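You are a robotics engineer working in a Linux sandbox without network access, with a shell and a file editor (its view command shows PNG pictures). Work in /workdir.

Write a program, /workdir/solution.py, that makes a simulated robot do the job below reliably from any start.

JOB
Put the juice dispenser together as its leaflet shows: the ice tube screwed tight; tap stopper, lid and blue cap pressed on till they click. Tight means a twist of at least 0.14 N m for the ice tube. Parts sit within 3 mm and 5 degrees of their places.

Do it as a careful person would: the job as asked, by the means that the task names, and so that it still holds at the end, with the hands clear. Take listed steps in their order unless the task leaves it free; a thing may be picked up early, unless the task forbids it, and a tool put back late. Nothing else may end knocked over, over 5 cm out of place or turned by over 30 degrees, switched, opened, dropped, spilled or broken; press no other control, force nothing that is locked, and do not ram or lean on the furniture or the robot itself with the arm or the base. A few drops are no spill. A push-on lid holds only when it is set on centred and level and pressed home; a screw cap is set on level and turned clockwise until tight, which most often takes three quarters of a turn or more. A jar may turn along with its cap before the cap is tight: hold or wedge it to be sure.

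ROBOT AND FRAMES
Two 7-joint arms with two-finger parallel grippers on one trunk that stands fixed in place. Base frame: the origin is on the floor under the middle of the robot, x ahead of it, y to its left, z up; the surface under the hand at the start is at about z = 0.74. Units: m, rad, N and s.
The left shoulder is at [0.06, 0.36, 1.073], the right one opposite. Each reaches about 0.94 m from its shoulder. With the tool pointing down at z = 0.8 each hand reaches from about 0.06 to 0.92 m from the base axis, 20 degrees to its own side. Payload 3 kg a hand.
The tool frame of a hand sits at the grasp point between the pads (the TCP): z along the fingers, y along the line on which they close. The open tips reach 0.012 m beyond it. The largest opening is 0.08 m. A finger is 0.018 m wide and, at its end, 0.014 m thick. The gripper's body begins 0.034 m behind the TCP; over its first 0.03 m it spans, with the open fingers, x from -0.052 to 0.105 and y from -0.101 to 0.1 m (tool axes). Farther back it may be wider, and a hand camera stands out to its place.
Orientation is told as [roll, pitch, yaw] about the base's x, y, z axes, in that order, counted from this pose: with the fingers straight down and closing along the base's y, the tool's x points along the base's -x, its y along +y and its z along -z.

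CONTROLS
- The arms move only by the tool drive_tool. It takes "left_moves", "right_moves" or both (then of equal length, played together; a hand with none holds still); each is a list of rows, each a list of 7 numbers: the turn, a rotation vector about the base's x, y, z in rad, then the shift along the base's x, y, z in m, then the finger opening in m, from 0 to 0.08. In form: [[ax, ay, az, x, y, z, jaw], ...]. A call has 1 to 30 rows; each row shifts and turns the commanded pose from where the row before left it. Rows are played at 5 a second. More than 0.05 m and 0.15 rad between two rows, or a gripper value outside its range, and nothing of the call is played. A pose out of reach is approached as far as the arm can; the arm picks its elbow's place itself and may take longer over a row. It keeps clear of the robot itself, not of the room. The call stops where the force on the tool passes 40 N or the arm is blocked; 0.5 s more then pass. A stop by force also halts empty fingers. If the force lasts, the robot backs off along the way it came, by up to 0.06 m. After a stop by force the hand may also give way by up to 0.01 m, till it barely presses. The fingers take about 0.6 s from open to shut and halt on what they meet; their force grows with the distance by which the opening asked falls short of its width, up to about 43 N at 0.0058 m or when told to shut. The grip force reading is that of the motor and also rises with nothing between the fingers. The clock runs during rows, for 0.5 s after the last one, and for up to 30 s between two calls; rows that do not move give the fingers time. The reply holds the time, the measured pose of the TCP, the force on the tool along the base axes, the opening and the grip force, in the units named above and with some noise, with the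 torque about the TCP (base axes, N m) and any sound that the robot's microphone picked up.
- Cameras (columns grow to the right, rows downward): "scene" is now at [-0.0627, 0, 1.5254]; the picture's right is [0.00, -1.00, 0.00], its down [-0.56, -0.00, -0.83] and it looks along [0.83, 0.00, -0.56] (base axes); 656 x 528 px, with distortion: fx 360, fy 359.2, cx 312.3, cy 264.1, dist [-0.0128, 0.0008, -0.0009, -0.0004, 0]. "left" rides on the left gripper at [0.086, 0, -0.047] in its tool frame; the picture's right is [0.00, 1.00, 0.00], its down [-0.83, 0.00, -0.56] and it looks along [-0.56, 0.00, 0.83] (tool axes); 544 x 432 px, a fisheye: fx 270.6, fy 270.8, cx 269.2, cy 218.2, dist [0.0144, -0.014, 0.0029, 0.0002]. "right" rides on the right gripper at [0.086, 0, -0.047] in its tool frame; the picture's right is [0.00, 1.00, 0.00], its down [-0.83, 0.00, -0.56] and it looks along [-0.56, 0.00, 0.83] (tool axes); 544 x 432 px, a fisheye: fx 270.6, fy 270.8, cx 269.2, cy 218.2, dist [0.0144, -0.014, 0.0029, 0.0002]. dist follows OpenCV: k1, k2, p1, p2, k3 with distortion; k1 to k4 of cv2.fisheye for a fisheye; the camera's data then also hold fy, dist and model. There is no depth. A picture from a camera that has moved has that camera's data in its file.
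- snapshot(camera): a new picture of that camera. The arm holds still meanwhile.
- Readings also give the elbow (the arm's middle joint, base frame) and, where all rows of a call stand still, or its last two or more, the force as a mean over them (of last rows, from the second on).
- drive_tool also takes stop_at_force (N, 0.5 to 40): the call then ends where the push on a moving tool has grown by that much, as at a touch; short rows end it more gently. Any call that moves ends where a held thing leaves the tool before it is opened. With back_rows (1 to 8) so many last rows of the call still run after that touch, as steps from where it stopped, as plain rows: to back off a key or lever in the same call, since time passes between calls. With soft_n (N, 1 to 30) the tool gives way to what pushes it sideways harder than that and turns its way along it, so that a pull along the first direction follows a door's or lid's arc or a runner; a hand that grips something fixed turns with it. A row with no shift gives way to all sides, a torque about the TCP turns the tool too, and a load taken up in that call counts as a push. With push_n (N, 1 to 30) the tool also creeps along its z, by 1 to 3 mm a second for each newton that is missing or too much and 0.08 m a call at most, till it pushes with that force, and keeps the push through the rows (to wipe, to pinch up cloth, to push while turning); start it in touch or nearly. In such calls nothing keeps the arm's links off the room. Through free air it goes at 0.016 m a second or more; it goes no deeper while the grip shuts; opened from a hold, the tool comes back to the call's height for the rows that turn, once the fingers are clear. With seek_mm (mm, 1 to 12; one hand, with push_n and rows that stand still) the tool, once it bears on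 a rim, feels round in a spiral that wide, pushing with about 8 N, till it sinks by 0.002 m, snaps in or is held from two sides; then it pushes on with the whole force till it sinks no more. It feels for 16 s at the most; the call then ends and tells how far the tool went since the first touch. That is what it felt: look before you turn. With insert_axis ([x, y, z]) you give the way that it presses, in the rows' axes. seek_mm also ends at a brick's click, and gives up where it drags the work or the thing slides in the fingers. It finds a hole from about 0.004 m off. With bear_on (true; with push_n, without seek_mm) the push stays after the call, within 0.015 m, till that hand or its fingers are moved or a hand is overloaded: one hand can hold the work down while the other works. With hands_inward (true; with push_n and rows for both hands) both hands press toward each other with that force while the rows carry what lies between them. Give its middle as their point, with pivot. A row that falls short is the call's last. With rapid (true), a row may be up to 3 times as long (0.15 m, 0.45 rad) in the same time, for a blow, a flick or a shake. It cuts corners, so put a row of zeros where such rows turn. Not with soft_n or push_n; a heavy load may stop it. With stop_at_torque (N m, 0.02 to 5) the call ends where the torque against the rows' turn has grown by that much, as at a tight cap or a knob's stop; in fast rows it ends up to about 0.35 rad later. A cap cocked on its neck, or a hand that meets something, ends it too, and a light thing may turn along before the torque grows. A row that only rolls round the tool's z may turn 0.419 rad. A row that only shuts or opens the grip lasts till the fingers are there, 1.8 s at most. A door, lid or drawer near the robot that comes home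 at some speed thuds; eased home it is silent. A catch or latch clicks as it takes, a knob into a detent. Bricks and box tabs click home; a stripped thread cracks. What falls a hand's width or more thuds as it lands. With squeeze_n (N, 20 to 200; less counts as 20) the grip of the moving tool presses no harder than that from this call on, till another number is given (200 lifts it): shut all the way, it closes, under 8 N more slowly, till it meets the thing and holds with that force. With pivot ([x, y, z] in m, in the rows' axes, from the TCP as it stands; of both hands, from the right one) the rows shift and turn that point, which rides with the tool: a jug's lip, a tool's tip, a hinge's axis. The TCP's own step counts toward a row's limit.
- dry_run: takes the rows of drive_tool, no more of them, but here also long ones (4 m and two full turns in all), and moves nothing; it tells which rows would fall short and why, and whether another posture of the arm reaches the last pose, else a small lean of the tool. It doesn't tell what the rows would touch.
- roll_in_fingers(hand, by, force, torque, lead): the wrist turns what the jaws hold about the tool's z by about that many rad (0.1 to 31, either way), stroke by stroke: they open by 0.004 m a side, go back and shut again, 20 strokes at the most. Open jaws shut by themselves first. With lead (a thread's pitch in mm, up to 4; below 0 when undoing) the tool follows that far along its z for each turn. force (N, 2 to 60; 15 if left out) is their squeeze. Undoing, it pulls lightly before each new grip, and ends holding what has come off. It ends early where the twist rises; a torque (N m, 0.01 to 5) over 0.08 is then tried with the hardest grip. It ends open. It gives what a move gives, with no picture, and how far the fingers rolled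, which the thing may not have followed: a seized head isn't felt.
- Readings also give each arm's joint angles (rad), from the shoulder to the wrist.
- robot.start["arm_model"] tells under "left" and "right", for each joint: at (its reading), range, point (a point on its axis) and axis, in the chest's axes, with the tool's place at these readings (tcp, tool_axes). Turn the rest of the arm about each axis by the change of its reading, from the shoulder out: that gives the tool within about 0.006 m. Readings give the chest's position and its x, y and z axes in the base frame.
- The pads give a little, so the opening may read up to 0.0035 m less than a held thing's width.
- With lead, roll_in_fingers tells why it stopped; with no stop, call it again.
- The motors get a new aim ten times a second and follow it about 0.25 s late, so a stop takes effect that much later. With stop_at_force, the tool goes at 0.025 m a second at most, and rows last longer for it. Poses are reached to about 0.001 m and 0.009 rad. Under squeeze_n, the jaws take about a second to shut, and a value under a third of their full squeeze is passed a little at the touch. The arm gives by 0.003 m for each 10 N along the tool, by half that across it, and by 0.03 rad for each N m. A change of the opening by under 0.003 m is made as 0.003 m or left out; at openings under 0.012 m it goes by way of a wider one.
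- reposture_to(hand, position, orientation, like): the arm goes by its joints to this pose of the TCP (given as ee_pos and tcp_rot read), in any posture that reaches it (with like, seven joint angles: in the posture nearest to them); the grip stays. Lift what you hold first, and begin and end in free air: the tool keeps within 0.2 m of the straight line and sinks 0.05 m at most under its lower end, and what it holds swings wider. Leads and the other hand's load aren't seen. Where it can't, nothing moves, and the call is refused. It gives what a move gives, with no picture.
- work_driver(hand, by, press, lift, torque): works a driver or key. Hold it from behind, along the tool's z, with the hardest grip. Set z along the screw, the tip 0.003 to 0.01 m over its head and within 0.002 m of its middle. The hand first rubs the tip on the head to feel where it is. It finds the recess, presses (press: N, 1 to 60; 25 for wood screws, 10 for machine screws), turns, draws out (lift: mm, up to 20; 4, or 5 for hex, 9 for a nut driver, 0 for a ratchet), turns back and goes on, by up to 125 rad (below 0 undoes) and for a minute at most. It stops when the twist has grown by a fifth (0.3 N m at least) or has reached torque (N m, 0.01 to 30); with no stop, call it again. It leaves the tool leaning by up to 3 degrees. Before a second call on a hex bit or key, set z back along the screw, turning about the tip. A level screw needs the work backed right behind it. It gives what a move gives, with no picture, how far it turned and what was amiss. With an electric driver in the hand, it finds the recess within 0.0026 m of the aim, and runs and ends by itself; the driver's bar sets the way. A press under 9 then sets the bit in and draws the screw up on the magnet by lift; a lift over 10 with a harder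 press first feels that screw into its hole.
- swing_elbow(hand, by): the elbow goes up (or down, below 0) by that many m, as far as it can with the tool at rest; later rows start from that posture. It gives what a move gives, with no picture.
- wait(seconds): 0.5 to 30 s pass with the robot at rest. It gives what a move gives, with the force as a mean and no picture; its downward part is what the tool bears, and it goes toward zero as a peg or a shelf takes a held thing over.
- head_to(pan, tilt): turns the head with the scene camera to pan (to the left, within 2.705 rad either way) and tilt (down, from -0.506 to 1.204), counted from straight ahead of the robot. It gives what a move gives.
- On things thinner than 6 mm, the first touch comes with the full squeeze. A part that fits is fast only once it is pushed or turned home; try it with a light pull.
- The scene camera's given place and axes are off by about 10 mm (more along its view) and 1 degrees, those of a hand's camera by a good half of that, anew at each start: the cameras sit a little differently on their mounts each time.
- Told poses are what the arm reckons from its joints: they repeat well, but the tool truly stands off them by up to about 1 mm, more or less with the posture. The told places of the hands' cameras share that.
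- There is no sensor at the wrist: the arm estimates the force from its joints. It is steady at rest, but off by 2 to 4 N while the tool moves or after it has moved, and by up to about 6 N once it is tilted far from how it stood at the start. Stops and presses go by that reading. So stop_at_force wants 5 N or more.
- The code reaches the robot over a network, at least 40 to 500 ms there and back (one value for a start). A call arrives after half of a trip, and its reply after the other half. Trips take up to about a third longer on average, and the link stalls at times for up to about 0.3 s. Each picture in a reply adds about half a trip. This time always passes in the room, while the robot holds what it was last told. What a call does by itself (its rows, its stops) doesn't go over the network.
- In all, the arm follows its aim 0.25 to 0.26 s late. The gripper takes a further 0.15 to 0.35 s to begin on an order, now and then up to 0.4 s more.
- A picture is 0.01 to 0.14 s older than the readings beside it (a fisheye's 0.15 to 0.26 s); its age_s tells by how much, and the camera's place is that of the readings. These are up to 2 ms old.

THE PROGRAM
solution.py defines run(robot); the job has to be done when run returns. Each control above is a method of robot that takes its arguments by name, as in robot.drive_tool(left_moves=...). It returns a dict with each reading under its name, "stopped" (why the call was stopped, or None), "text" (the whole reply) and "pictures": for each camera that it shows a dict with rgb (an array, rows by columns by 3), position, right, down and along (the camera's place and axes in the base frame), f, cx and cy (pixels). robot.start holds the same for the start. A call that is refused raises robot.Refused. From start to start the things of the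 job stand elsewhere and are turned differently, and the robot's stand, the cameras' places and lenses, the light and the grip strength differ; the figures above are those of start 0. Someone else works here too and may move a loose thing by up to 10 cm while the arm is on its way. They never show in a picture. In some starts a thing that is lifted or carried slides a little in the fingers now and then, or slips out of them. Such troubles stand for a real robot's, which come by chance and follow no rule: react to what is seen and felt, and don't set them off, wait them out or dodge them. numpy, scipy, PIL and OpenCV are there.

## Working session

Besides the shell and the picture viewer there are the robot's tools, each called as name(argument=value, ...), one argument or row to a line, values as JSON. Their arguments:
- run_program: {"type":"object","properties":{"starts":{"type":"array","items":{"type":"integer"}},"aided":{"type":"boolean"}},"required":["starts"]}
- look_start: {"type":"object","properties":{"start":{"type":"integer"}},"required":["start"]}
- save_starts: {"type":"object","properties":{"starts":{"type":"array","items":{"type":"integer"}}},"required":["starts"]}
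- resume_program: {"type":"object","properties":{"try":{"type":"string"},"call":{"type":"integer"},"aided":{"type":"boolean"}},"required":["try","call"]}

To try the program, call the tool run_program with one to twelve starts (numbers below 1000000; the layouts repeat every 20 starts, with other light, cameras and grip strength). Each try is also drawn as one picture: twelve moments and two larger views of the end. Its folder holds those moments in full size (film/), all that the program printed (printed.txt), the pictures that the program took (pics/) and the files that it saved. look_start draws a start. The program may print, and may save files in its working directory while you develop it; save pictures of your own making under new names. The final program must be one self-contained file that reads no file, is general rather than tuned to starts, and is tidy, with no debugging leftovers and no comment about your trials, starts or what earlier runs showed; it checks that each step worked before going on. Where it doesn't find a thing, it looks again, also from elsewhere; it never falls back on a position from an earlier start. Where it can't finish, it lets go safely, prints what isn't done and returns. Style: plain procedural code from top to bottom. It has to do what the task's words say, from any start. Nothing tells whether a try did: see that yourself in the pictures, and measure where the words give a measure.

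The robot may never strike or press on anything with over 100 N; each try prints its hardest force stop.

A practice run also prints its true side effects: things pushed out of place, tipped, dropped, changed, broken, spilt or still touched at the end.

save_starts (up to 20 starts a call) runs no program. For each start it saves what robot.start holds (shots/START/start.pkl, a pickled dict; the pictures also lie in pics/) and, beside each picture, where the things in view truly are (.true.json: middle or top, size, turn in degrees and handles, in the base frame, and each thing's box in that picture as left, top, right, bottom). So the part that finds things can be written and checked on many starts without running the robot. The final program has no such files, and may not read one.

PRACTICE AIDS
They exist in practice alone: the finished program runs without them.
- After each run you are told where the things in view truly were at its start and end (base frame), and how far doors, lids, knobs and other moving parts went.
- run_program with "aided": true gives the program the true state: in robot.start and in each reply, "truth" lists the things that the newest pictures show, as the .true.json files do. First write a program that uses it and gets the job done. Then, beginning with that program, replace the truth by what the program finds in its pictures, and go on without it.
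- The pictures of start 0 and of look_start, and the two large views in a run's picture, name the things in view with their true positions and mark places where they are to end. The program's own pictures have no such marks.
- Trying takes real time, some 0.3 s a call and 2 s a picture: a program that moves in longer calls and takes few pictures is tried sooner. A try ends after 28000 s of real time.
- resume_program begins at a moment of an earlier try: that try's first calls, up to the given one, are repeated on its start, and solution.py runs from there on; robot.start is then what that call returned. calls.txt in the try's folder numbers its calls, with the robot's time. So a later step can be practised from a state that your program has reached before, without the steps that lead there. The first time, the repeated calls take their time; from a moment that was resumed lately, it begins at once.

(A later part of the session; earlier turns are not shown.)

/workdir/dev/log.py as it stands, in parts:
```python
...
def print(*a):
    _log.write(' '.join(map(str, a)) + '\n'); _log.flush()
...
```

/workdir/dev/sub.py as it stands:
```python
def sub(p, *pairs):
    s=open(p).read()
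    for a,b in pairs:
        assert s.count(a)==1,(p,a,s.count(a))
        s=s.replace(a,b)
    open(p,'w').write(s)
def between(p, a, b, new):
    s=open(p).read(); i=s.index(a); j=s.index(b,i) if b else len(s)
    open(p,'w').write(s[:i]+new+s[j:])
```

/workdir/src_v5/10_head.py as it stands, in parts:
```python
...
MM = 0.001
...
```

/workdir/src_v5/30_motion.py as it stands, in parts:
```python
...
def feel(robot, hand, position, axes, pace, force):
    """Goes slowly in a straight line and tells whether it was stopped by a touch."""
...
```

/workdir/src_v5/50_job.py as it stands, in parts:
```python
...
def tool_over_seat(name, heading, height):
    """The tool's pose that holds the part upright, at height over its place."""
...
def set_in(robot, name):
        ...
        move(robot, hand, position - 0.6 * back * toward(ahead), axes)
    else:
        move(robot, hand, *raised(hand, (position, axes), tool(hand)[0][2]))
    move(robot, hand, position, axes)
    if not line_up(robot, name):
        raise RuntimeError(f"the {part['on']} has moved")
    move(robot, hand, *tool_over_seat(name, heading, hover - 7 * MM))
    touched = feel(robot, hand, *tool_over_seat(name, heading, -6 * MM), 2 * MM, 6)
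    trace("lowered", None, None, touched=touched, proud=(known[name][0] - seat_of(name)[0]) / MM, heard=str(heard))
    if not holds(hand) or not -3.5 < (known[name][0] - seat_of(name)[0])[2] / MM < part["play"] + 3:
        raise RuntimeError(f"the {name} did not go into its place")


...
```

```bash
cd /workdir; sed -n 900,1250p solution.py
```

```text
def refitted(view, name, near, far, frame):
    """A thing's pose within the near slack of what is known, or within the far one where that fits clearly better."""
    kept, moved = (fitted([view], name, known[name], slack, frame) for slack in (near, far))
    return moved if support([view], name, moved)[0] > support([view], name, kept)[0] + 0.1 else kept


def seen_again(view, name):
    """Measures a thing anew where it was, or else around there; tells whether it is in the picture."""
    turn, level = name in FACING, (known[name][0], np.eye(3))
    pose = refitted(view, name, (0.7, 0.7, 0.5, 0, 0, 0.5 * turn), (6, 6, 1, 0, 0, 4 * turn), level)
    if not is_there([view], name, pose, 0.54):
        elsewhere = found([view], name, known[name][0], 130)[1]
        if lean_of(pose) < 5 * DEG and is_there([view], name, elsewhere, 0.62):
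            pose = elsewhere
        elif not is_there([view], name, pose, 0.42 if name == "stand" else 0.5):
            return False
    note_place(name, pose)
    return True


def poses_through(name, point):
    """Poses of a part in all attitudes, with its axis through a point."""
    attitudes = [turned(heading * DEG * UP) @ turned([0, lean * DEG, 0]) for lean in range(0, 181, 30)
                 for heading in range(0, 360, 30 if lean % 180 else 6 if name in FACING else 360)]
    return [(point - share * SHAPES[name]["mark"][0] * MM * axes[:, 2], axes)
            for axes in attitudes for share in (1, 0.8, 0.4, 0)]


def middle_of(name, pose):
    return pose[0] + pose[1] @ [0, 0, rims_of(name)[:, 2].max() / 2]


def is_taken(point, name):
    """Whether a point lies inside a known thing other than the named one."""
    return any(hidden_by(other, known[other], point[None], point + MM * UP)[0] for other in known if other != name)


def is_near_seat(name, pose, millimetres=50):
    return lean_of(pose) < 40 * DEG and np.linalg.norm(pose[0] - seat_of(name)[0]) < millimetres * MM


def can_rest(name, pose, floor):
    """Whether a pose is neither sunk into the floor or into another thing, nor high in the air."""
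    is_free = is_near_seat(name, pose) or not is_taken(middle_of(name, pose), name)
    return is_free and -8 * MM < rims_of(name, pose)[:, 2].min() - floor < 45 * MM


def evidence(views, name, pose, tolerance=1.0):
    """By how much the edges that are seen on a thing's outline outweigh those that are missing."""
    share, length = support(views, name, pose, tolerance)
    return (share - 0.4) * np.sqrt(length)


def likely_marks(views, name, spot, half):
    """Up to six separate points, at various heights over a spot, where a loose part's marking circle may be."""
    mark = SHAPES[name]["mark"][0]
    spots = [each for level in sorted({10 - mark, 22 - mark, 2, 14, 28, 40})
             for each in candidates(views, name, spot + level * MM * UP, half, 5)]
    points = []
    for _, position in sorted(spots, key=lambda each: -each[0]):
        point = position + mark * MM * UP
        is_free = is_near_seat(name, (position, np.eye(3))) or not is_taken(point - 4 * MM * UP, name)
        if is_free and all(np.linalg.norm(point - other) > 11 * MM for other in points):
            points.append(point)
    return points[:6]


def resting_pose(views, name, spot, half):
    """The likeliest pose of a loose part within half (mm) of a spot on its floor, however it lies, or None."""
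    turn, distance = 6 * (name in FACING), np.linalg.norm(spot - eye_of(views[0])[0])

    def likeliest(poses, count):
        return sorted(poses, key=lambda pose: -evidence(views, name, pose, 4 * MM / (distance * PIXEL)))[:count]

    def settled(pose):
        pose = fitted(views, name, pose, (10, 10, 10, 20, 20, turn), (middle_of(name, pose), pose[1]))
        return fitted(views, name, pose, (3, 3, 3, 6, 6, turn))

    def doubt(pose):
        return -evidence(views, name, pose) * (1.1 if abs(pose[1][2, 2]) > 0.9999 else 1)

    starts = [seat_of(name), known.get(name, seat_of(name))]
    if name in TALL:
        starts += likeliest(lying_poses(views, name, spot, half), 10)
    for point in likely_marks(views, name, spot, half):
        poses = [pose for pose in poses_through(name, point) if can_rest(name, pose, spot[2])]
        for low, high, count in ((0, 15, 1), (15, 165, 4), (165, 181, 1)):
            starts += likeliest([pose for pose in poses if low <= lean_of(pose) / DEG < high], count)
    poses = [fitted(views, name, start, (7, 7, 8, 0, 0, turn)) for start in starts] + [*map(settled, starts)]
    poses += [settled(best_facing(views, name, pose)) for pose in sorted(poses, key=doubt)[:8]]
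    for pose in sorted(poses, key=doubt):
        if can_rest(name, pose, spot[2]) and is_there(views, name, pose, 0.6):
            return pose
    return None


def looked_over(robot, hand, target, swing, distance, lowest):
    """Two pictures of a target from above, taken from two sides."""
    return [view_from(robot, hand, target, (heading + swing) * SIDE[hand], tilt, distance, lowest)
            for heading, tilt in ((10, -15), (-60, -5))]


def search_built(robot, hand, name):
    """Looks for the stand, or a part that is built onto it, around where it was."""
    for swing in (0, 45, -45):
        views = looked_over(robot, hand, middle_of(name, known[name]), swing, 0.26, 1.05 if "tank" in placed else 0.98)
        pose = found(views, name, known[name][0], 200)[1]
        if is_there(views, name, pose, 0.6):
            return note_place(name, pose)
    raise RuntimeError(f"the {name} is nowhere to be seen")


def search(robot, name):
    """Looks for a loose part where it was, at its seat and over the rest of the table, and then at it from close."""
    hand, seat = PARTS[name]["hand"], seat_of(name)[0]
    tray, under_seat = known[OWN_TRAY[hand]][0], seat[2] + (PARTS[name]["lead_in"] - 42) * MM
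    last = known.pop(name)[0] if name in known else tray
    for place, swing in ((last, 0), (seat, 0), (last, 45), (middle_of_trays(), 0), (tray, 0), (tray, -45)):
        floor = max(under_seat, table[hand]) if place is seat else table[hand]
        target = np.array([*place[:2], floor + SHAPES[name]["mark"][0] * MM / 2])
        views = looked_over(robot, hand, target, swing, 0.26, 1.05 if "tank" in placed else 0.98)
        if pose := resting_pose(views, name, np.array([*place[:2], floor]), 80 if floor > table[hand] else 220):
            known[name], target = pose, middle_of(name, pose)
            views = looked_over(robot, hand, target, swing, 0.24 if name in TALL else 0.16, 0)
            if pose := resting_pose(views, name, np.array([*target[:2], floor]), 60 if name in TALL else 20):
                return known.update({name: pose})
            del known[name]
    raise RuntimeError(f"the {name} is nowhere to be seen")


def measure_grip(view):
    """Measures how the part lies in the fingers, where it may have slid; tells whether it was made out there."""
    hand = view["camera"]
    name = held[hand]["name"]
    pose = refitted(view, name, (0.5, 1, 0.5, 0.3, 1, 0.3), (8, 1, 10, 1, 10, 1), view["tool"])
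    if name in FACING:
        known[name] = pose
        pose = fitted([view], name, pose, (0.3, 0.3, 0.3, 0, 0, 7))
    if support([view], name, pose)[0] < 0.48:
        return False
    known[name], held[hand]["pose"] = pose, relative(view["tool"], pose)
    return True


# ---------------------------------------------------------------- the steps of the job

def swing_stand(robot, middle, goal, turn):
    """Lifts the gripped stand a little, shifts its middle to the goal, turns it there and sets it down."""
    hand = "left"
    start, stand = tool(hand), known["stand"]
    lifted = [(start[0] + share * 12 * MM * UP, start[1]) for share in (0, 0.33, 0.67, 1, 1)]
    shifted = [(lifted[-1][0] + share * (goal - middle), start[1]) for share in np.linspace(0, 1, 9)]
    swung = [nudged(shifted[-1], np.array([0, 0, 0, 0, 0, angle]), (goal, np.eye(3)))
             for angle in np.linspace(0, turn, 2 + int(abs(turn) / 0.09))]
    if not drive(robot, hand, steps_along(lifted + shifted + swung)):
        feel(robot, hand, swung[-1][0] - 12 * MM * UP, swung[-1][1], 3 * MM, 10)
    position, axes = combined(tool(hand), relative(start, stand))
    note_place("stand", (position, turned(bearing(axes[:, 0]) * UP)))


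def turn_stand(robot):
    """Sets the stand between the trays with its tap side toward the robot, where both hands can work at it."""
    hand, wanted = "left", -160 * DEG
    for _ in range(6):
        position, axes = known["stand"]
        facing, middle, gap = bearing(axes[:, 0]), position + 35 * MM * axes[:, 0], middle_of_trays()
        goal = np.array([max(np.clip(middle[0], 0.47, 0.62), gap[0] - 0.055), gap[1], middle[2]])
        turn = wrapped(wanted - facing)
        if abs(turn + 5 * DEG) < 20 * DEG and np.linalg.norm(goal - middle) < 0.05:
            return
        easy = easy_heading(hand, middle)
        heading = min(facing + np.pi * np.arange(-3, 4), key=lambda angle: abs(angle + turn / 2 - easy))
        fork = np.array([67, 0, 130]) * MM, pointing(heading - facing)
        planned = combined(known["stand"], fork)
        park(robot, "right")
        jaw[hand] = 0.05
        travel(robot, hand, planned[0] + 0.09 * UP, planned[1])
        if not seen_again(look(robot, hand), "stand"):
            search_built(robot, hand, "stand")
        grasp = combined(known["stand"], fork)
        if not is_at(hand, grasp[0] + 0.09 * UP, grasp[1], 6):
            continue
        move(robot, hand, grasp[0] + 0.03 * UP, grasp[1])
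        if not feel(robot, hand, *grasp, 5 * MM, 8):
            set_jaw(robot, hand, 0, squeeze_n=200)
        if abs(readings[hand + "_opening"] - 29 * MM) < 3 * MM:
            swing_stand(robot, middle, goal, turn)
        set_jaw(robot, hand, 0.05)
        rise(robot, hand, 0.06)
        if not seen_again(view_from(robot, hand, known["stand"][0] + 0.08 * UP, 0, 0, 0.25, 0.95), "stand"):
            search_built(robot, hand, "stand")
    raise RuntimeError("the stand could not be turned")


def grasp_at(name, pose, heading, tilt, tips):
    """The tool's pose that grips a part; the tank is taken by its wall, the others across their middle."""
    height = (tips + 12 * np.cos(tilt) + 9 * np.sin(tilt)) * MM
    if name == "tank":
        return combined(pose, (np.array([0, -59.7 * MM, height]), pointing(np.pi) @ turned([3 * DEG, 0, 0])))
    lean = Rotation.align_vectors([pose[1][:, 2]], [UP])[0].as_matrix()
    return pose[0] + height * pose[1][:, 2], lean @ pointing(heading, tilt)


def working_heading(name):
    """The heading of the hand as it sets a part in: from the tap's side, as straight as there is room for."""
    part, seat = PARTS[name], seat_of(name)
    if not part["peek"][0]:
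        return bearing(seat[0] - shoulder(part["hand"])) * (part["hand"] == "right")

    def room(heading):
        pose = grasp_at(name, seat, heading, part["tilts"][0] * DEG, part["tips"][0])
        return min(clearance(part["hand"], *pose, part["opening"] * MM, (name, "stand", *placed)), 5 * MM)

    return max(bearing(-seat[1][:, 0]) + np.array([0, -10, 10, -20, 20]) * DEG, key=room)


def top_grip(robot, name, tilts):
    """The tool's pose, in the part's frame, that takes it by its top with one of the tilts; None without room."""
    part, seat = PARTS[name], seat_of(name)
    hand, opening = part["hand"], part["opening"] * MM
    over_seat = seat[0] + (part["lead_in"] + 12) * MM * UP, seat[1]
    outward, at_seat = bearing(known[name][0] - shoulder(hand)), working_heading(name)

    def stations(choice):
        position, axes = grasp_at(name, known[name], *choice)
        return (position + 0.07 * UP, axes), (position, axes), grasp_at(name, over_seat, at_seat, *choice[1:])

    def room(choice):
        grasp = stations(choice)[1]
        floor = over_floor(hand, *grasp, opening) / MM
        return min(clearance(hand, *grasp, opening, (name, name + "'s peg")) / MM, 8 + 3 * floor)

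    def cost(choice):
        heading, tilt, tips = choice
        reach, gap = [overreach(hand, *pose) / MM for pose in stations(choice)], room(choice)
        cramped = max(-370 - min(reach), 0) / 30
        return (3 * max(*reach, 0) + cramped - min(gap, 8) - 3 * min(gap, 2)
                + abs(heading - outward / 2) + 3 * tilt + 10 * max(tilt - 0.9, 0) + tips)

    swings = range(-100, 131, 10)
    if lean_of(known[name]) > 5 * DEG:
        swings, tilts = range(-135, 225, 3), tilts + part.get("if_fallen", [])
    choices = [(outward + swing * DEG, tilt * DEG, tips) for swing in swings for tilt in tilts for tips in part["tips"]]
    choices.sort(key=cost)
    if room(choices[0]) < -2 or stations(choices[0])[1][1][2, 2] > -0.5:
        return None
    for choice in choices[:8] + choices[:1]:
        above, grasp, setting = stations(choice)
        if can_follow(robot, hand, [*route(hand, tool(hand), above), grasp, *route(hand, grasp, setting)]):
            break
    return relative(known[name], grasp)


def poses_on_tray(hand, name, grip, opening):
    """The tool's poses that stand a part on the tray, as (awkwardness, pose), the best first.

    The part goes on its own place or, where it is held by its underside, upside down on a flat one that is free.
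    """
    position, axes = home[name]
    if grip[1][2, 2] > 0.5:
        position = home["lid" if name in ("lid", "cap") else "cup"][0] + rims_of(name)[:, 2].max() * UP
        axes = FINGERS_DOWN
    turns = range(-40, 41, 10) if name in FACING else range(0, 360, 15)
    poses = [combined((position, turned(turn * DEG * UP) @ axes), grip) for turn in turns]
    return sorted(((awkwardness(hand, name, pose, opening), pose) for pose in poses), key=lambda each: each[0])


def spare_grip(robot, hand, name):
    """The tool's pose, in the part's frame, that best takes a part which has fallen over; None if none does."""
    radius, height, width, least, most = SPARE_GRIPS[name]
    opening = (width + 16) * MM
    level = bearing(np.cross(known[name][1][:, 2], UP) @ known[name][1])
    choices = []
    for around in level + np.arange(0, 360, 15) * DEG:
        for lean in np.outer(np.arange(least, most + 1, 5), (DEG, -DEG)).flat:
            for heading in (around - np.pi / 2, around + np.pi / 2)[:2 if radius else 1]:
                grip = (radius * toward(around) + height * UP) * MM, pointing(heading, lean)
                position, axes = combined(known[name], grip)
                if axes[2, 2] < -0.6:
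                    short = np.clip((MM - over_floor(hand, position, axes, opening)) / -axes[2, 2], 0, 12 * MM)
                    pose = position - short * axes[:, 2], axes
                    askew = 0 if radius else abs(axes[2, 1])
                    cost = awkwardness(hand, name, pose, opening) + 0.3 * short / MM + 8 * askew
                    choices.append((cost, relative(known[name], pose)))
    choices = sorted(choices, key=lambda choice: choice[0])[:60]
    if name in TALL:
        choices.sort(key=lambda choice: choice[0] + poses_on_tray(hand, name, choice[1], opening)[0][0])
    for cost, grip in choices[:10]:
        position, axes = combined(known[name], grip)
        before = position - 0.07 * axes[:, 2], axes
        way = [*route(hand, tool(hand), before), (position, axes), raised(hand, (position, axes), 1.0)]
        if cost < 25 and can_follow(robot, hand, way):
            return grip
    return None


def drag(robot, hand, name, headings, tilt, shift):
    """Sets the shut fingertips on a part's highest spot and shifts it under a light push; False without room."""
    rims = rims_of(name, known[name])
    top = rims[rims[:, 2] > rims[:, 2].max() - 2 * MM].mean(0)
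    poses = [grasp_at("", (top, np.eye(3)), heading, tilt, 0) for heading in headings]
    position, axes = min(poses, key=lambda pose: awkwardness(hand, name, pose, 0))
    if awkwardness(hand, name, (position, axes), 0) > 25:
        return False
    make_ready(robot, hand)
    set_jaw(robot, hand, 0, squeeze_n=200)
    travel(robot, hand, position + 0.03 * UP, axes)
    if feel(robot, hand, position - 0.025 * UP, axes, 3 * MM, 5):
        drive(robot, hand, [[0, 0, 0, *shift / 12]] * 12, push_n=6, insert_axis=[0, 0, -1])
    draw_back(robot, hand)
    in_vain.append((position, axes))
    return True


def nudge_in(robot, name):
    """Drags the grid, which lies askew on the cup, toward its place so that it drops in; False without room."""
    off = (seat_of(name)[0] - known[name][0]) * [1, 1, 0]
    headings = working_heading(name) + np.array([-10, 0, 10]) * DEG
    return drag(robot, PARTS[name]["hand"], name, headings, PARTS[name]["tilts"][0] * DEG, off + 3 * MM * unit(off))


def drag_free(robot, name):
    """Drags a part that no hand can get round into the open."""
    hand, rims, loose = PARTS[name]["hand"], rims_of(name, known[name]), set(PARTS) - {*placed, *TALL} | {name}

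    def openness(shift):
        """Loose parts in the way are pushed along; the tray's rim and all else must be kept off."""
        return np.prod([np.clip(gap_to_things(rims + share * shift, 0, apart_from), least, 15 * MM)
                        for share in (0.2, 0.5, 1) for apart_from, least in ((loose, MM / 10), ([name], 3 * MM))])

    headings = easy_heading(hand, known[name][0]) + np.arange(-120, 121, 15) * DEG
    drag(robot, hand, name, headings, 0, max(0.05 * toward(np.arange(0, 360, 15) * DEG), key=openness))


def holds(hand):
    return hand in held and abs(readings[hand + "_opening"] / MM - held[hand]["width"]) < 2


def close_on(robot, hand, name, grip, width, tries):
    """Feels its way over the last stretch to a part and grips it; the fingertips may touch down just before."""
    position, axes = combined(known[name], grip)
    if feel(robot, hand, position, axes, 5 * MM, 8):
        if not is_at(hand, position, axes, 3):
            raise RuntimeError(f"the hand touched something on its way to the {name}")
        move(robot, hand, tool(hand)[0] - 1.5 * MM * axes[:, 2], axes)
    pose = relative(tool(hand), known[name])
    set_jaw(robot, hand, 0, squeeze_n=PARTS[name]["squeeze"])
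    if abs(readings[hand + "_opening"] / MM - width) > min(2.5, width / 2):
        raise RuntimeError(f"the fingers did not close on the {name}")
    held[hand] = dict(name=name, pose=pose, width=readings[hand + "_opening"] / MM, tries=tries)
```

```bash
cd /workdir; sed -n 1250,1570p solution.py
```

```text
def make_ready(robot, hand):
    park(robot, OTHER[hand])
    if is_twisted(hand):
        park(robot, hand)


def choose_grip(robot, name):
    """The hand, grip, width and opening that take a part as it lies, and how many tries at its seat that is good for.

    A grip with no tries only serves to stand the part on the tray or to turn it over.
    """
    part = PARTS[name]
    make_ready(robot, part["hand"])
    for tilts, tries in ((part["tilts"], 2), ([0, 15], 0))[:1 if name in TALL else 2]:
        if grip := top_grip(robot, name, tilts):
            return part["hand"], grip, part["width"], part["opening"], tries
    for hand in ("left", "right")[:1 if name in TALL else 2]:
        make_ready(robot, hand)
        if grip := spare_grip(robot, hand, name):
            return hand, grip, SPARE_GRIPS[name][2], SPARE_GRIPS[name][2] + 16, 0
    drag_free(robot, name)
    raise RuntimeError(f"the {name} lay where no hand could get round it")


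def confirm(robot, name):
    """Counts a part as placed if a picture shows it level in its place."""
    view, turn = look(robot, PARTS[name]["hand"]), 5 * (name in FACING)
    known[name] = seat_of(name)
    measure_seat(view, name)
    seat = known[name] = seat_of(name)
    pose = refitted(view, name, (2, 2, 2, 1, 1, turn), (8, 8, 7, 14, 14, turn), (middle_of(name, seat), seat[1]))
    if not is_there([view], name, pose, 0.65) or np.linalg.norm(pose[0] - seat[0]) > 4 * MM or lean_of(pose) > 4 * DEG:
        raise RuntimeError(f"the {name} is not seen in its place")
    known[name] = seat[0], turned(bearing(pose[1][:, 0]) * UP)
    placed.append(name)


def pick(robot, name):
    """Goes near a part, measures it from there and, unless it has moved, grips it and lifts it."""
    if "tank" not in placed:
        turn_stand(robot)
    if name not in known:
        search(robot, name)
    if name == "grid" and is_near_seat(name, known[name], 25) and nudge_in(robot, name):
        return confirm(robot, name)
    hand, grip, width, opening, tries = choose_grip(robot, name)
    way_out, closing = -grip[1][:, 2], grip[1][:, 1]
    if tries:
        way_out = UP if name == "tank" else unit(np.cross(closing, np.cross(known[name][1][2], closing)))

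    def before(distance):
        return combined(known[name], (grip[0] + distance * way_out, grip[1]))

    jaw[hand] = opening * MM
    travel(robot, hand, *before(0.07))
    if not seen_again(look(robot, hand), name):
        raise RuntimeError(f"the {name} is not where it was")
    if is_at(hand, *before(0.07), 8):
        in_vain.append(before(0))
        move(robot, hand, *before(0.035))
        close_on(robot, hand, name, grip, width, tries)
        in_vain.pop()
        if is_near_seat(name, known[name]):
            draw_back(robot, hand)
        else:
            rise(robot, hand, max(PARTS[name]["lead_in"] + 10, 35) * MM)


def pass_over(robot, name):
    """Turns a part over: the left hand, which holds its underside, gives it to the right one high over the table."""
    part = PARTS[name]
    park(robot, "right")
    park(robot, "left")
    swing_arm(robot, "left", OFFER_AT, OFFER_TURN, PASSING["left"])
    measure_grip(look(robot, "left"))
    across = bearing(held["left"]["pose"][1][1])
    grip = grasp_at(name, (np.zeros(3), np.eye(3)), across, part["tilts"][-1] * DEG, part["tips"][0])
    position, axes = combined(known[name], (grip[0] + 0.12 * UP, grip[1]))
    set_jaw(robot, "right", part["opening"] * MM)
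    swing_arm(robot, "right", position, Rotation.from_matrix(axes @ FINGERS_DOWN).as_euler("xyz"), PASSING["right"])
    move(robot, "right", *combined(known[name], (grip[0] + 0.03 * UP, grip[1])))
    close_on(robot, "right", name, grip, part["width"], 2)
    let_go(robot, "left")
    move(robot, "left", tool("left")[0] - 0.08 * known[name][1][:, 2], tool("left")[1])
    park(robot, "left")
    park(robot, "right")


def set_down(robot, name):
    """Stands the held part on the tray, from where it can be taken anew."""
    hand = next(iter(held))
    make_ready(robot, hand)
    choices = poses_on_tray(hand, name, inverse(held[hand]["pose"]), (held[hand]["width"] + 16) * MM)
    for _, (position, axes) in choices[:8] + choices[:1]:
        if can_follow(robot, hand, [*route(hand, tool(hand), (position + 0.05 * UP, axes)), (position, axes)]):
            break
    goal = combined((position, axes), held[hand]["pose"])
    in_vain.append((position, axes))
    travel(robot, hand, position + 0.05 * UP, axes)
    measure_grip(look(robot, hand))
    position, axes = combined(goal, inverse(held[hand]["pose"]))
    move(robot, hand, position + 0.03 * UP, axes)
    feel(robot, hand, position - 4 * MM * UP, axes, 3 * MM, 6)
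    in_vain.pop()
    let_go(robot, hand)
    known[name] = goal
    move(robot, hand, *raised(hand, (position - 0.05 * axes[:, 2], axes), position[2] + 0.04))
    rise(robot, hand, 0.03)


def tool_over_seat(name, heading, height):
    """The tool's pose that holds the part upright, at height over its place."""
    offset, grip_axes = held[PARTS[name]["hand"]]["pose"]
    position, axes = seat_of(name)
    if name == "tank":
        tool_axes = axes @ grip_axes.T
    else:
        upward = grip_axes[:, 2]
        sideways = unit(np.array([0, 1, 0]) - upward[1] * upward)
        tool_axes = turned(heading * UP) @ np.array([np.cross(sideways, upward), sideways, upward])
    return position + height * UP - tool_axes @ offset, tool_axes


def measure_seat(view, name):
    """Measures what takes a part, and tells whether it is in sight. The clear tank is centred by the stand."""
    if name != "stopper":
        return seen_again(view, PARTS[name]["on"])
    if not seen_again(view, "stand"):
        return False
    tank = seat_of("tank")[0], known["tank"][1]
    known["tank"] = tank[0], fitted([view], "tank", tank, (0, 0, 1.5, 0, 0, 4))[1]
    return True


def line_up(robot, name):
    """Measures the held part and its place in one picture; tells whether the place is still about where it was."""
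    hand, before = PARTS[name]["hand"], seat_of(name)[0]
    view = look(robot, hand)
    if not holds(hand):
        raise RuntimeError(f"the {name} slipped out of the fingers")
    if not measure_grip(view):
        held[hand]["tries"] = 0
        raise RuntimeError(f"the {name} has swung round in the fingers")
    if not measure_seat(view, name):
        draw_back(robot, hand)
        search_built(robot, hand, "stand" if name == "stopper" else PARTS[name]["on"])
        return False
    return np.linalg.norm(seat_of(name)[0] - before) < 10 * MM


def hold_tank(robot):
    """Rests the left fingers on the back of the tank's rim, so that the push on the tap cannot tip it."""
    hand = "left"
    jaw[hand] = 0.0
    rim = np.array([-60.5, 0, 150]) * MM, pointing(np.pi / 2, 25 * DEG)
    position, axes = combined(known["tank"], rim)
    travel(robot, hand, position + 0.025 * UP, axes)
    if not feel(robot, hand, position - 6 * MM * UP, axes, 2 * MM, 6) or not is_at(hand, position, axes, 4):
        raise RuntimeError("the left fingers did not come to rest on the tank's rim")


def set_in(robot, name):
    """Carries the held part over its place, lines both up and lowers it till it rests."""
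    part = PARTS[name]
    hand, (back, sideways, up) = part["hand"], np.array(part["peek"]) * MM
    for _ in range(3):
        heading = working_heading(name)
        position, axes = tool_over_seat(name, heading, up)
        ahead = heading_of(hand, position, axes)
        position = position - back * toward(ahead) + SIDE[hand] * sideways * toward(ahead + np.pi / 2)
        travel(robot, hand, within_reach(hand, position, axes), axes)
        if line_up(robot, name):
            break
    else:
        raise RuntimeError(f"the {part['on']} does not stay where it was seen")
    if name == "stopper":
        hold_tank(robot)
    hover = (part["lead_in"] + 10) * MM
    position, axes = tool_over_seat(name, heading, hover)
    if back:
        move(robot, hand, position - 0.6 * back * toward(ahead), axes)
    else:
        move(robot, hand, *raised(hand, (position, axes), tool(hand)[0][2]))
    move(robot, hand, position, axes)
    if not line_up(robot, name):
        raise RuntimeError(f"the {part['on']} has moved")
    move(robot, hand, *tool_over_seat(name, heading, hover - 7 * MM))
    touched = feel(robot, hand, *tool_over_seat(name, heading, -6 * MM), 2 * MM, 6)
    if not holds(hand) or not -3.5 < (known[name][0] - seat_of(name)[0])[2] / MM < part["play"] + 3:
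        raise RuntimeError(f"the {name} did not go into its place")


def clicked():
    return any("snap" in sound or "click" in sound for sound in heard)


def press_home(robot, name):
    """Presses the part straight down, harder each time, till it clicks."""
    hand = PARTS[name]["hand"]
    if name == "stopper":
        drive(robot, "left", [np.zeros(6)] * 8, push_n=15, insert_axis=[0, 0, -1], bear_on=True)
    for force in (27, 30):
        if not clicked():
            drive(robot, hand, [np.zeros(6)] * 20, push_n=force, insert_axis=[0, 0, -1])
    if not clicked():
        pushing = max(readings[hand + "_wrist_force"][2], 0)
        drive(robot, hand, [[0, 0, 0, 0, 0, -0.5 * MM]] * 28, stop_at_force=36 - pushing)
    if not clicked():
        raise RuntimeError(f"the {name} did not click")


def screw_tight(robot):
    """Turns the tube down its two turns of thread, till the twist has risen; a tube that jams early is undone."""
    grip, rolled = held.pop("left"), 0.0
    for _ in range(2):
        reply = robot.roll_in_fingers(hand="left", by=20, force=20, torque=TIGHT, lead=2)
        stopped, rolled = noted(reply) or "", rolled + abs(reply["fingers rolled"])
        if "torque" in stopped and rolled > 8:
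            return
        if stopped:
            noted(robot.roll_in_fingers(hand="left", by=-rolled - 2, force=40, lead=-2))
            break
    set_jaw(robot, "left", 0)
    held["left"] = grip
    raise RuntimeError("the tube did not screw down tight")


def draw_back(robot, hand):
    """Takes a hand up and away from its work; one that leans also goes back, from under what is over it."""
    position, axes = tool(hand)
    back = -0.06 * axes[:, 2] * [1, 1, 0]
    if np.linalg.norm(back) > 0.02:
        move(robot, hand, position + 0.025 * UP, axes)
        move(robot, hand, position + back + 0.03 * UP, axes)
    move(robot, hand, *raised(hand, (position + back, axes), min(position[2] + 0.08, 1.25)))


def let_go(robot, hand):
    held.pop(hand, None)
    set_jaw(robot, hand, min(max(readings[hand + "_opening"] + 16 * MM, 32 * MM), 0.08))


def fit_part(robot, name):
    """Sets the held part in, fastens it and checks it."""
    hand = PARTS[name]["hand"]
    held[hand]["tries"] -= 1
    set_in(robot, name)
    if name in PRESSED:
        press_home(robot, name)
    if name == "tube":
        screw_tight(robot)
    let_go(robot, hand)
    if name in (*PRESSED, "tube"):
        known[name] = seat_of(name)
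        placed.append(name)
    draw_back(robot, hand)
    if name not in placed:
        confirm(robot, name)


def recover(robot, name):
    """Gets both hands clear after trouble with a part, and finds the part anew unless it is still held."""
    hand = PARTS[name]["hand"]
    noted(robot.wait(seconds=1))
    for each in (hand, OTHER[hand]):
        if each not in parked:
            if not holds(each) and (each in held or jaw[each] == 0):
                let_go(robot, each)
            if not succeeds(robot, draw_back, each):
                park(robot, each)
    make_ready(robot, hand)
    if not held and name not in placed:
        search(robot, name)


def next_step(name):
    hand = PARTS[name]["hand"]
    if hand not in held:
        return pass_over if held else pick
    return fit_part if held[hand]["tries"] else set_down


def see_through(robot, name):
    """Takes a part's steps till it is in its place, and recovers from trouble; at worst it lays the part down."""
    heard.clear()
    in_vain.clear()
    troubles = 0
    for _ in range(24):
        step = next_step(name) if troubles < 8 else set_down if held else None
        if name in placed or not step:
            break
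        if not succeeds(robot, step, name):
            troubles += 1 if succeeds(robot, recover, name) else 3
    return name in placed


def assemble(robot):
    survey_trays(robot)
    for survey in (survey_left, survey_right):
        if not any(succeeds(robot, survey, swing) for swing in (0, 15, -15)):
            return
    home.update({name: known[name] for name in PARTS})
    for name in PARTS:
        if not see_through(robot, name):
            return


def run(robot):
    readings.update(robot.start)
    for camera in ("scene", *SIDE):
        mount[camera], table[camera] = np.zeros(6), 0.74
    jaw.update(left=0.08, right=0.08)
    succeeds(robot, assemble)
    for hand in SIDE:
        succeeds(robot, park, hand)
    missing = [name for name in PARTS if name not in placed]
    print("Not done: " + ", ".join(missing) + "." if missing else "The dispenser is put together.")
```

View /workdir/runs/038_start1006/film.png

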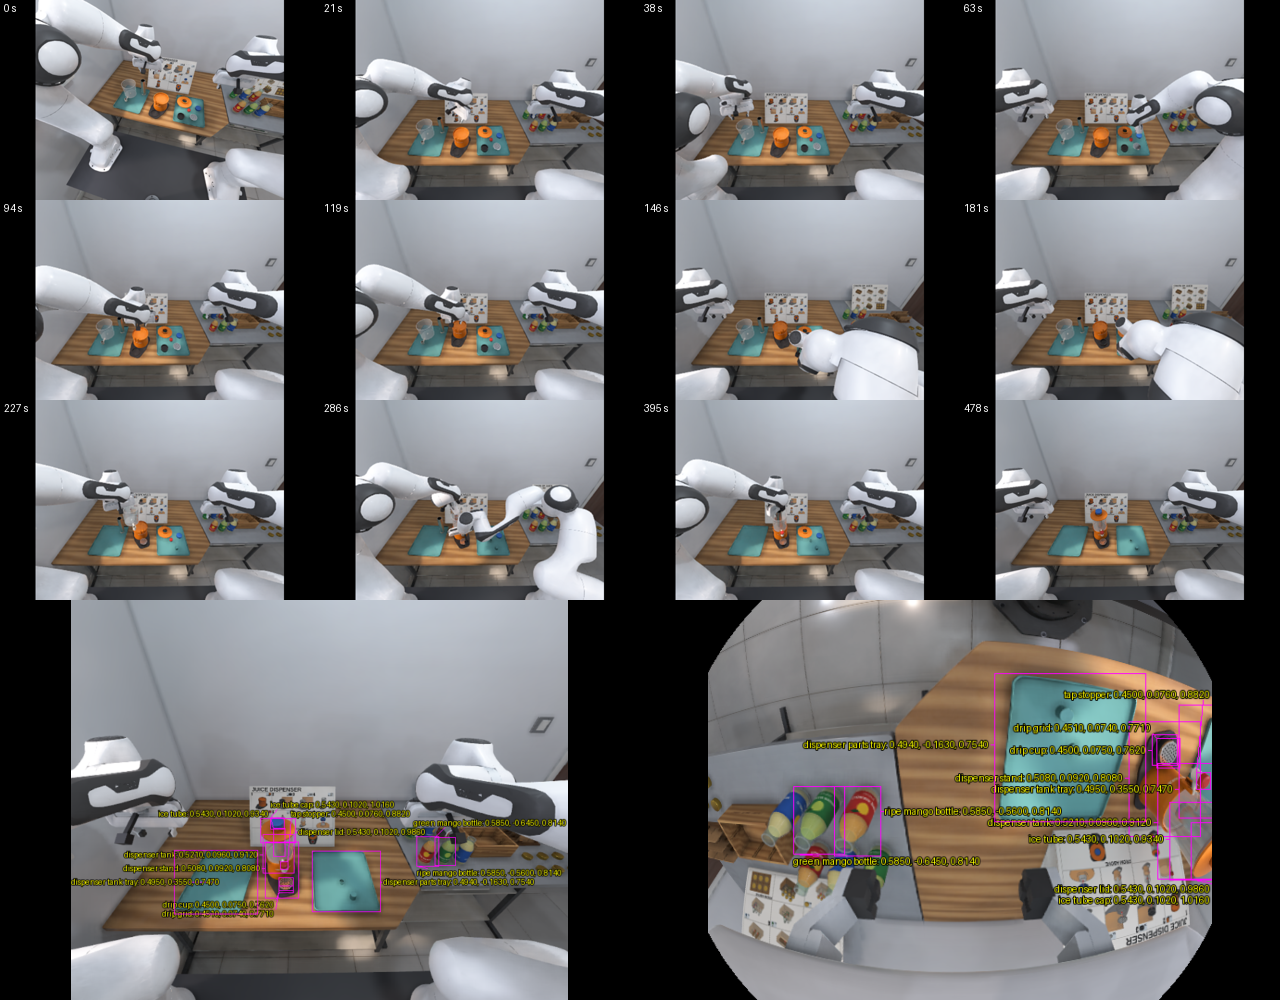

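```bash
cd /workdir; head -5 runs/038_start1006/calls.txt | cut -c1-260; echo; grep -n "push_n\|stop_at_force\|roll_in" runs/038_start1006/calls.txt | cut -c1-260
```

```text
1 1.3 s drive_tool
2 3.2 s drive_tool
3 4.4 s reposture_to
4 5.8 s drive_tool
5 6.7 s reposture_to

210:210 394.8 s roll_in_fingers
```

```bash
cd /workdir; grep -n "push_n\|stop_at_force\|roll_in" runs/038_start1001/calls.txt | cut -c1-260; cat > dev/unused.py <<'EOF'
import ast, collections
src = open('solution.py').read()
tree = ast.parse(src)
loads = collections.Counter(n.id for n in ast.walk(tree) if isinstance(n, ast.Name) and isinstance(n.ctx, ast.Load))
for node in tree.body:
    names = []
    if isinstance(node, ast.FunctionDef): names = [node.name]
    elif isinstance(node, ast.Assign): names = [n.id for t in node.targets for n in ast.walk(t) if isinstance(n, ast.Name)]
    elif isinstance(node, (ast.Import, ast.ImportFrom)): names = [a.asname or a.name for a in node.names]
    for n in names:
        if not loads[n]: print('unused top', n)
for f in ast.walk(tree):
    if isinstance(f, ast.FunctionDef):
        l = {n.id for n in ast.walk(f) if isinstance(n, ast.Name) and isinstance(n.ctx, ast.Load)}
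        s = {n.id for n in ast.walk(f) if isinstance(n, ast.Name) and isinstance(n.ctx, ast.Store)} | {a.arg for a in f.args.args}
        if s - l - {'_'}: print(f.name, s - l - {'_'})
print('long lines', [i for i, line in enumerate(src.split('\n'), 1) if len(line) > 120])
EOF
python3 dev/unused.py
```

```text
212:212 456.4 s roll_in_fingers
unused top run
set_in {'touched'}
long lines []
```

```bash
cd /workdir; for s in 1000 1001 1006; do echo == $s; python3 - <<EOF
rows=[l.split() for l in open('runs/038_start$s/calls.txt')]
prev=0
out=[]
for r in rows:
    t=float(r[1]); 
    out.append(f"{r[0]}:{r[3][:5]}:{t-prev:.1f}")
    prev=t
print(' '.join(out[155:]))
EOF
done; cat dev/mk.sh; cat dev/tr.sh; cat dev/mv.sh
```

```text
== 1000
156:drive:4.8 157:drive:2.3 158:drive:0.9 159:drive:1.0 160:drive:1.0 161:drive:1.2 162:drive:3.2 163:repos:1.3 164:dry_r:0.3 165:drive:2.3 166:drive:1.0 167:drive:3.2 168:drive:1.3 169:wait:1.3 170:snaps:0.2 171:drive:1.7 172:drive:2.3 173:drive:2.1 174:drive:1.3 175:drive:2.5 176:drive:2.6 177:wait:1.2 178:snaps:0.3 179:drive:1.4 180:drive:6.0 181:wait:1.3 182:snaps:0.2 183:drive:1.5 184:drive:2.4 185:roll_:52.3 186:drive:1.3 187:drive:1.2 188:drive:5.6 189:drive:1.0 190:repos:1.8 191:dry_r:0.5 192:drive:4.0 193:wait:1.2 194:snaps:0.4 195:drive:1.7 196:drive:2.4 197:drive:1.9 198:drive:1.1 199:drive:2.9 200:wait:1.3 201:snaps:0.3 202:drive:2.2 203:drive:0.9 204:wait:1.3 205:snaps:0.2 206:drive:1.4 207:drive:6.6 208:drive:4.8 209:drive:2.0 210:drive:1.0 211:drive:1.0 212:drive:1.1 213:drive:1.2 214:dry_r:0.8 215:drive:4.0 216:wait:1.2 217:snaps:0.3 218:drive:1.7 219:drive:2.1 220:drive:1.9 221:drive:1.2 222:drive:3.8 223:wait:1.3 224:snaps:0.3 225:drive:2.0 226:drive:1.2 227:wait:1.2 228:snaps:0.3 229:drive:1.4 230:drive:2.7 231:drive:4.8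 232:drive:2.1 233:drive:1.0 234:drive:1.0 235:drive:1.0 236:drive:1.2 237:drive:3.6 238:repos:1.1
== 1001
156:drive:4.9 157:drive:1.5 158:drive:1.3 159:wait:1.4 160:snaps:0.3 161:drive:3.0 162:repos:1.3 163:dry_r:0.4 164:drive:4.7 165:wait:1.4 166:snaps:0.4 167:drive:1.8 168:drive:2.5 169:drive:1.4 170:drive:1.3 171:drive:3.0 172:wait:1.4 173:snaps:0.3 174:drive:4.1 175:drive:3.9 176:drive:1.1 177:drive:1.1 178:wait:1.4 179:snaps:0.3 180:drive:1.8 181:drive:3.4 182:drive:2.5 183:drive:4.9 184:drive:2.5 185:drive:1.1 186:drive:1.1 187:drive:1.1 188:drive:1.3 189:drive:3.9 190:repos:6.2 191:dry_r:0.5 192:drive:1.6 193:drive:1.1 194:drive:3.5 195:drive:1.4 196:wait:1.4 197:snaps:0.4 198:drive:1.9 199:drive:2.5 200:drive:2.2 201:drive:1.4 202:drive:2.6 203:drive:2.5 204:wait:1.4 205:snaps:0.3 206:drive:1.7 207:drive:6.0 208:wait:1.4 209:snaps:0.4 210:drive:1.6 211:drive:2.5 212:roll_:54.2 213:drive:1.4 214:drive:1.3 215:drive:5.5 216:repos:1.3 217:dry_r:0.6 218:drive:4.4 219:wait:1.4 220:snaps:0.4 221:drive:1.8 222:drive:2.3 223:drive:2.0 224:drive:1.3 225:drive:2.9 226:wait:1.4 227:snaps:0.3 228:drive:2.4 229:drive:1.1 230:wait:1.5 231:snaps:0.3 232:drive:1.6 233:drive:6.3 234:drive:4.9 235:drive:2.1 236:drive:1.3 237:drive:1.1 238:dry_r:0.8 239:drive:4.1 240:wait:1.4 241:snaps:0.4 242:drive:1.7 243:drive:2.5 244:drive:2.0 245:drive:1.3 246:drive:4.0 247:wait:1.3 248:snaps:0.4 249:drive:2.0 250:drive:1.3 251:wait:1.3 252:snaps:0.4 253:drive:1.5 254:drive:3.1 255:drive:4.8 256:drive:2.4 257:drive:1.2 258:drive:1.2 259:drive:3.3 260:repos:1.2
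== 1006
156:drive:1.0 157:wait:1.2 158:snaps:0.2 159:drive:2.6 160:repos:1.0 161:dry_r:0.2 162:drive:4.3 163:wait:1.1 164:snaps:0.2 165:drive:1.4 166:drive:2.1 167:drive:1.7 168:drive:1.3 169:drive:2.5 170:wait:1.1 171:snaps:0.2 172:drive:3.9 173:drive:3.9 174:drive:1.1 175:drive:0.8 176:wait:1.2 177:snaps:0.1 178:drive:1.5 179:drive:3.1 180:drive:2.3 181:drive:4.6 182:drive:1.9 183:drive:0.8 184:drive:1.0 185:drive:0.9 186:drive:1.2 187:drive:2.9 188:repos:5.7 189:dry_r:0.2 190:drive:1.4 191:drive:0.8 192:drive:3.9 193:drive:1.2 194:wait:1.2 195:snaps:0.2 196:drive:1.4 197:drive:2.3 198:drive:1.2 199:drive:1.1 200:drive:2.4 201:drive:1.8 202:wait:1.2 203:snaps:0.1 204:drive:1.3 205:drive:5.7 206:wait:1.2 207:snaps:0.2 208:drive:1.1 209:drive:2.3 210:roll_:62.3 211:drive:1.0 212:drive:1.1 213:drive:4.1 214:repos:1.0 215:dry_r:0.4 216:drive:3.9 217:wait:1.1 218:snaps:0.2 219:drive:1.5 220:drive:2.3 221:drive:1.8 222:drive:1.0 223:drive:0.9 224:drive:2.5 225:wait:1.2 226:snaps:0.1 227:drive:2.1 228:drive:0.9 229:wait:1.2 230:snaps:0.1 231:drive:1.2 232:drive:6.2 233:drive:4.7 234:drive:2.2 235:drive:1.2 236:drive:0.8 237:dry_r:0.6 238:drive:3.9 239:wait:1.2 240:snaps:0.2 241:drive:1.4 242:drive:2.1 243:drive:1.8 244:drive:1.0 245:drive:3.5 246:wait:1.2 247:snaps:0.1 248:drive:1.6 249:drive:1.1 250:wait:1.2 251:snaps:0.1 252:drive:1.3 253:drive:2.4 254:drive:4.7 255:drive:1.9 256:drive:1.2 257:drive:0.9 258:drive:3.8 259:repos:1.7
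#!/bin/sh
cd /workdir; cat src/*.py dev/log.py > solution.py; python3 -m py_compile solution.py
#!/bin/sh
# usage: tr.sh run from-pattern
sed -n "/$2/,\$p" runs/$1/trace.txt | grep -v "^  File\|^    [a-z~^]\|every row is in reach" | sed -E 's/the force on the tool changed by as much.*/touch>/; s/ (length|contrast)=[0-9.]+//g' | cut -c1-${3:-170}
#!/bin/sh
sed -E 's/ +/ /g' runs/$1/moves.txt | awk -v a=$2 -v b=$3 '$1>=a && $1<=b' | cut -c1-200
```

```bash
cd /workdir; cp solution.py dev/solution_038.py; grep -n "touched = feel(robot, hand, \*tool_over_seat" src/*.py; cat dev/log.py; cat dev/final.py
```

```text
src/50_job.py:402:    touched = feel(robot, hand, *tool_over_seat(name, heading, -6 * MM), 2 * MM, 6)


# ---- development logging
import pickle as _pickle, copy as _copy, traceback as _tb
_views = []
_look = look
_truth = {}
_TN={'stand':'dispenser stand','cup':'drip cup','grid':'drip grid','tank':'dispenser tank','stopper':'tap stopper','tube':'ice tube','lid':'dispenser lid','cap':'ice tube cap','parts tray':'dispenser parts tray','tank tray':'dispenser tank tray'}
_log = open('trace.txt', 'w')
def print(*a):
    _log.write(' '.join(map(str, a)) + '\n'); _log.flush()
def look(robot, camera):
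    snap = robot.snapshot
    got = {}
    class P:
        def wait(self, **k): return robot.wait(**k)
        def snapshot(self, **k):
            got.update(snap(**k)); return got
    view = _look(P(), camera)
    t = got.get('truth') or []
    for e in t: _truth[e['name']] = e
    d = {k: v for k, v in view.items() if k not in ('image', 'grain', 'rgb')}
    d.update(png=cv2.imencode('.png', view['rgb'][:, :, ::-1])[1], truth=t, known=_copy.deepcopy(known), held=_copy.deepcopy(held), mount=_copy.deepcopy(mount), table=dict(table), clock=readings['clock'], told=got['pictures'][camera]['position'])
    _pickle.dump(d, open('view%03d.pkl' % len(_views), 'wb'))
    print('[view %d %s t=%.0f call %d]' % (len(_views), camera, readings['clock'], _calls[0]))
    _views.append(1)
    return view
def _fmt(v):
    if isinstance(v, np.ndarray): return '(' + ' '.join('%.1f' % x for x in v) + ')'
    if isinstance(v, (float, np.floating)): return '%.2f' % v
    return str(v)
def trace(tag, name, pose, **k):
    s = '  ' + tag + ' ' + (name or '')
    t = _truth.get(_TN.get(name))
    if t and pose is not None:
        a = np.radians(t['yaw'] - 90); c = np.array([*t['centre'][:2], t['foot_top_z'][0]])
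        mid = pose[0] + pose[1] @ np.array([{'stand': 0.035, 'tank': 0.0235}.get(name, 0), 0, t['size'][2] / 2])
        s += ' ERR' + _fmt((mid - t['centre']) / MM)
        if name in FACING: s += ' yaw %.1f' % (wrapped(bearing(pose[1][:, 0]) - a) / DEG)
        tilt = np.degrees(np.arccos(min(1, pose[1][2, 2])))
        if tilt > 0.05 or t['tilt']: s += ' tilt %.1f/%s' % (tilt, t['tilt'])
    elif pose is not None: s += ' at' + _fmt(pose[0] / MM)
    print(s + ' ' + ' '.join(a + '=' + _fmt(b) for a, b in k.items()))
_calls = [0]
_cl = open('moves.txt', 'w')
_run = run
def run(robot):
    class W:
        start = robot.start
        Refused = robot.Refused
        def __getattr__(self, n):
            f = getattr(robot, n)
            def g(**k):
                r = f(**k); _calls[0] += 1
                if 'clock' in r and n not in ('wait', 'snapshot', 'dry_run'):
                    h = k.get('hand') or ('left' if 'left_moves' in k else 'right')
                    _cl.write('%d %s %s t=%.1f %s rot%s open %.1f grip %.0f F%s M%s q%s %s\n' % (_calls[0], n[:5], h[0], r['clock'], _fmt(np.array(r[h + '_ee_pos']) / MM), _fmt(np.degrees(r[h + '_tcp_rot'])), r[h + '_opening'] / MM, r[h + '_grip_force'], _fmt(np.array(r[h + '_wrist_force'])), np.round(r[h + '_moment'], 2), np.round(r[h + '_joint angles'], 2), {a: b for a, b in k.items() if 'moves' not in a and a != 'hand'})); _cl.flush()
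                odd = [l for l in r.get('text', '').split('\n') if l.startswith(('stopped', 'heard')) or 'short' in l]
                if odd and n != 'dry_run': print('    <call %d %s t=%s: %s>' % (_calls[0], n, r.get('clock'), ' | '.join(odd)[:230]))
                return r
            return g
    try:
        _run(W())
    except Exception:
        print(_tb.format_exc()[-900:])
    try:
        t = robot.snapshot(camera='scene').get('truth') or []
        for e in t:
            if e['name'] in _TN.values() and 'tray' not in e['name']: print('  END', e['name'], _fmt(np.array(e['centre']) / MM), 'yaw', e['yaw'], 'tilt', e['tilt'], e['foot_top_z'])
    except Exception: pass
    import builtins
    builtins.print(''.join(l for l in open('trace.txt') if not l.startswith((' ', '[', '='))) [-600:])
import glob, re, py_compile
text = ''.join(open(p).read() for p in sorted(glob.glob('/workdir/src/*.py')))
lines = [l for l in text.split('\n') if not re.match(r'\s*trace\(', l)]
text = '\n'.join(lines)
text = re.sub(r'\n+(# -{20,})', r'\n\n\n\1', text)
open('/workdir/solution.py', 'w').write(text)
py_compile.compile('/workdir/solution.py', doraise=True)
for i, l in enumerate(text.split('\n'), 1):
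    if len(l) > 120: print('LONG', i, len(l), l.strip()[:70])
    if 'trace' in l: print('TRACE', i, l)
print(len(text.split('\n')), 'lines')
```

```bash
cd /workdir; sed -n 398,408p src/50_job.py; python3 - <<'EOF'
exec(open('dev/sub.py').read())
s=open('src/50_job.py').read()
s=s.replace("    touched = feel(robot, hand, *tool_over_seat(name, heading, -6 * MM), 2 * MM, 6)","    feel(robot, hand, *tool_over_seat(name, heading, -6 * MM), 2 * MM, 6)")
s=s.replace(", touched=touched","").replace("touched=touched, ","")
open('src/50_job.py','w').write(s)
EOF
sed -n 398,408p src/50_job.py; sh dev/mk.sh
```

```text
    move(robot, hand, position, axes)
    if not line_up(robot, name):
        raise RuntimeError(f"the {part['on']} has moved")
    move(robot, hand, *tool_over_seat(name, heading, hover - 7 * MM))
    touched = feel(robot, hand, *tool_over_seat(name, heading, -6 * MM), 2 * MM, 6)
    trace("lowered", None, None, touched=touched, proud=(known[name][0] - seat_of(name)[0]) / MM, heard=str(heard))
    if not holds(hand) or not -3.5 < (known[name][0] - seat_of(name)[0])[2] / MM < part["play"] + 3:
        raise RuntimeError(f"the {name} did not go into its place")


def clicked():
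    move(robot, hand, position, axes)
    if not line_up(robot, name):
        raise RuntimeError(f"the {part['on']} has moved")
    move(robot, hand, *tool_over_seat(name, heading, hover - 7 * MM))
    feel(robot, hand, *tool_over_seat(name, heading, -6 * MM), 2 * MM, 6)
    trace("lowered", None, None, proud=(known[name][0] - seat_of(name)[0]) / MM, heard=str(heard))
    if not holds(hand) or not -3.5 < (known[name][0] - seat_of(name)[0])[2] / MM < part["play"] + 3:
        raise RuntimeError(f"the {name} did not go into its place")


def clicked():
```

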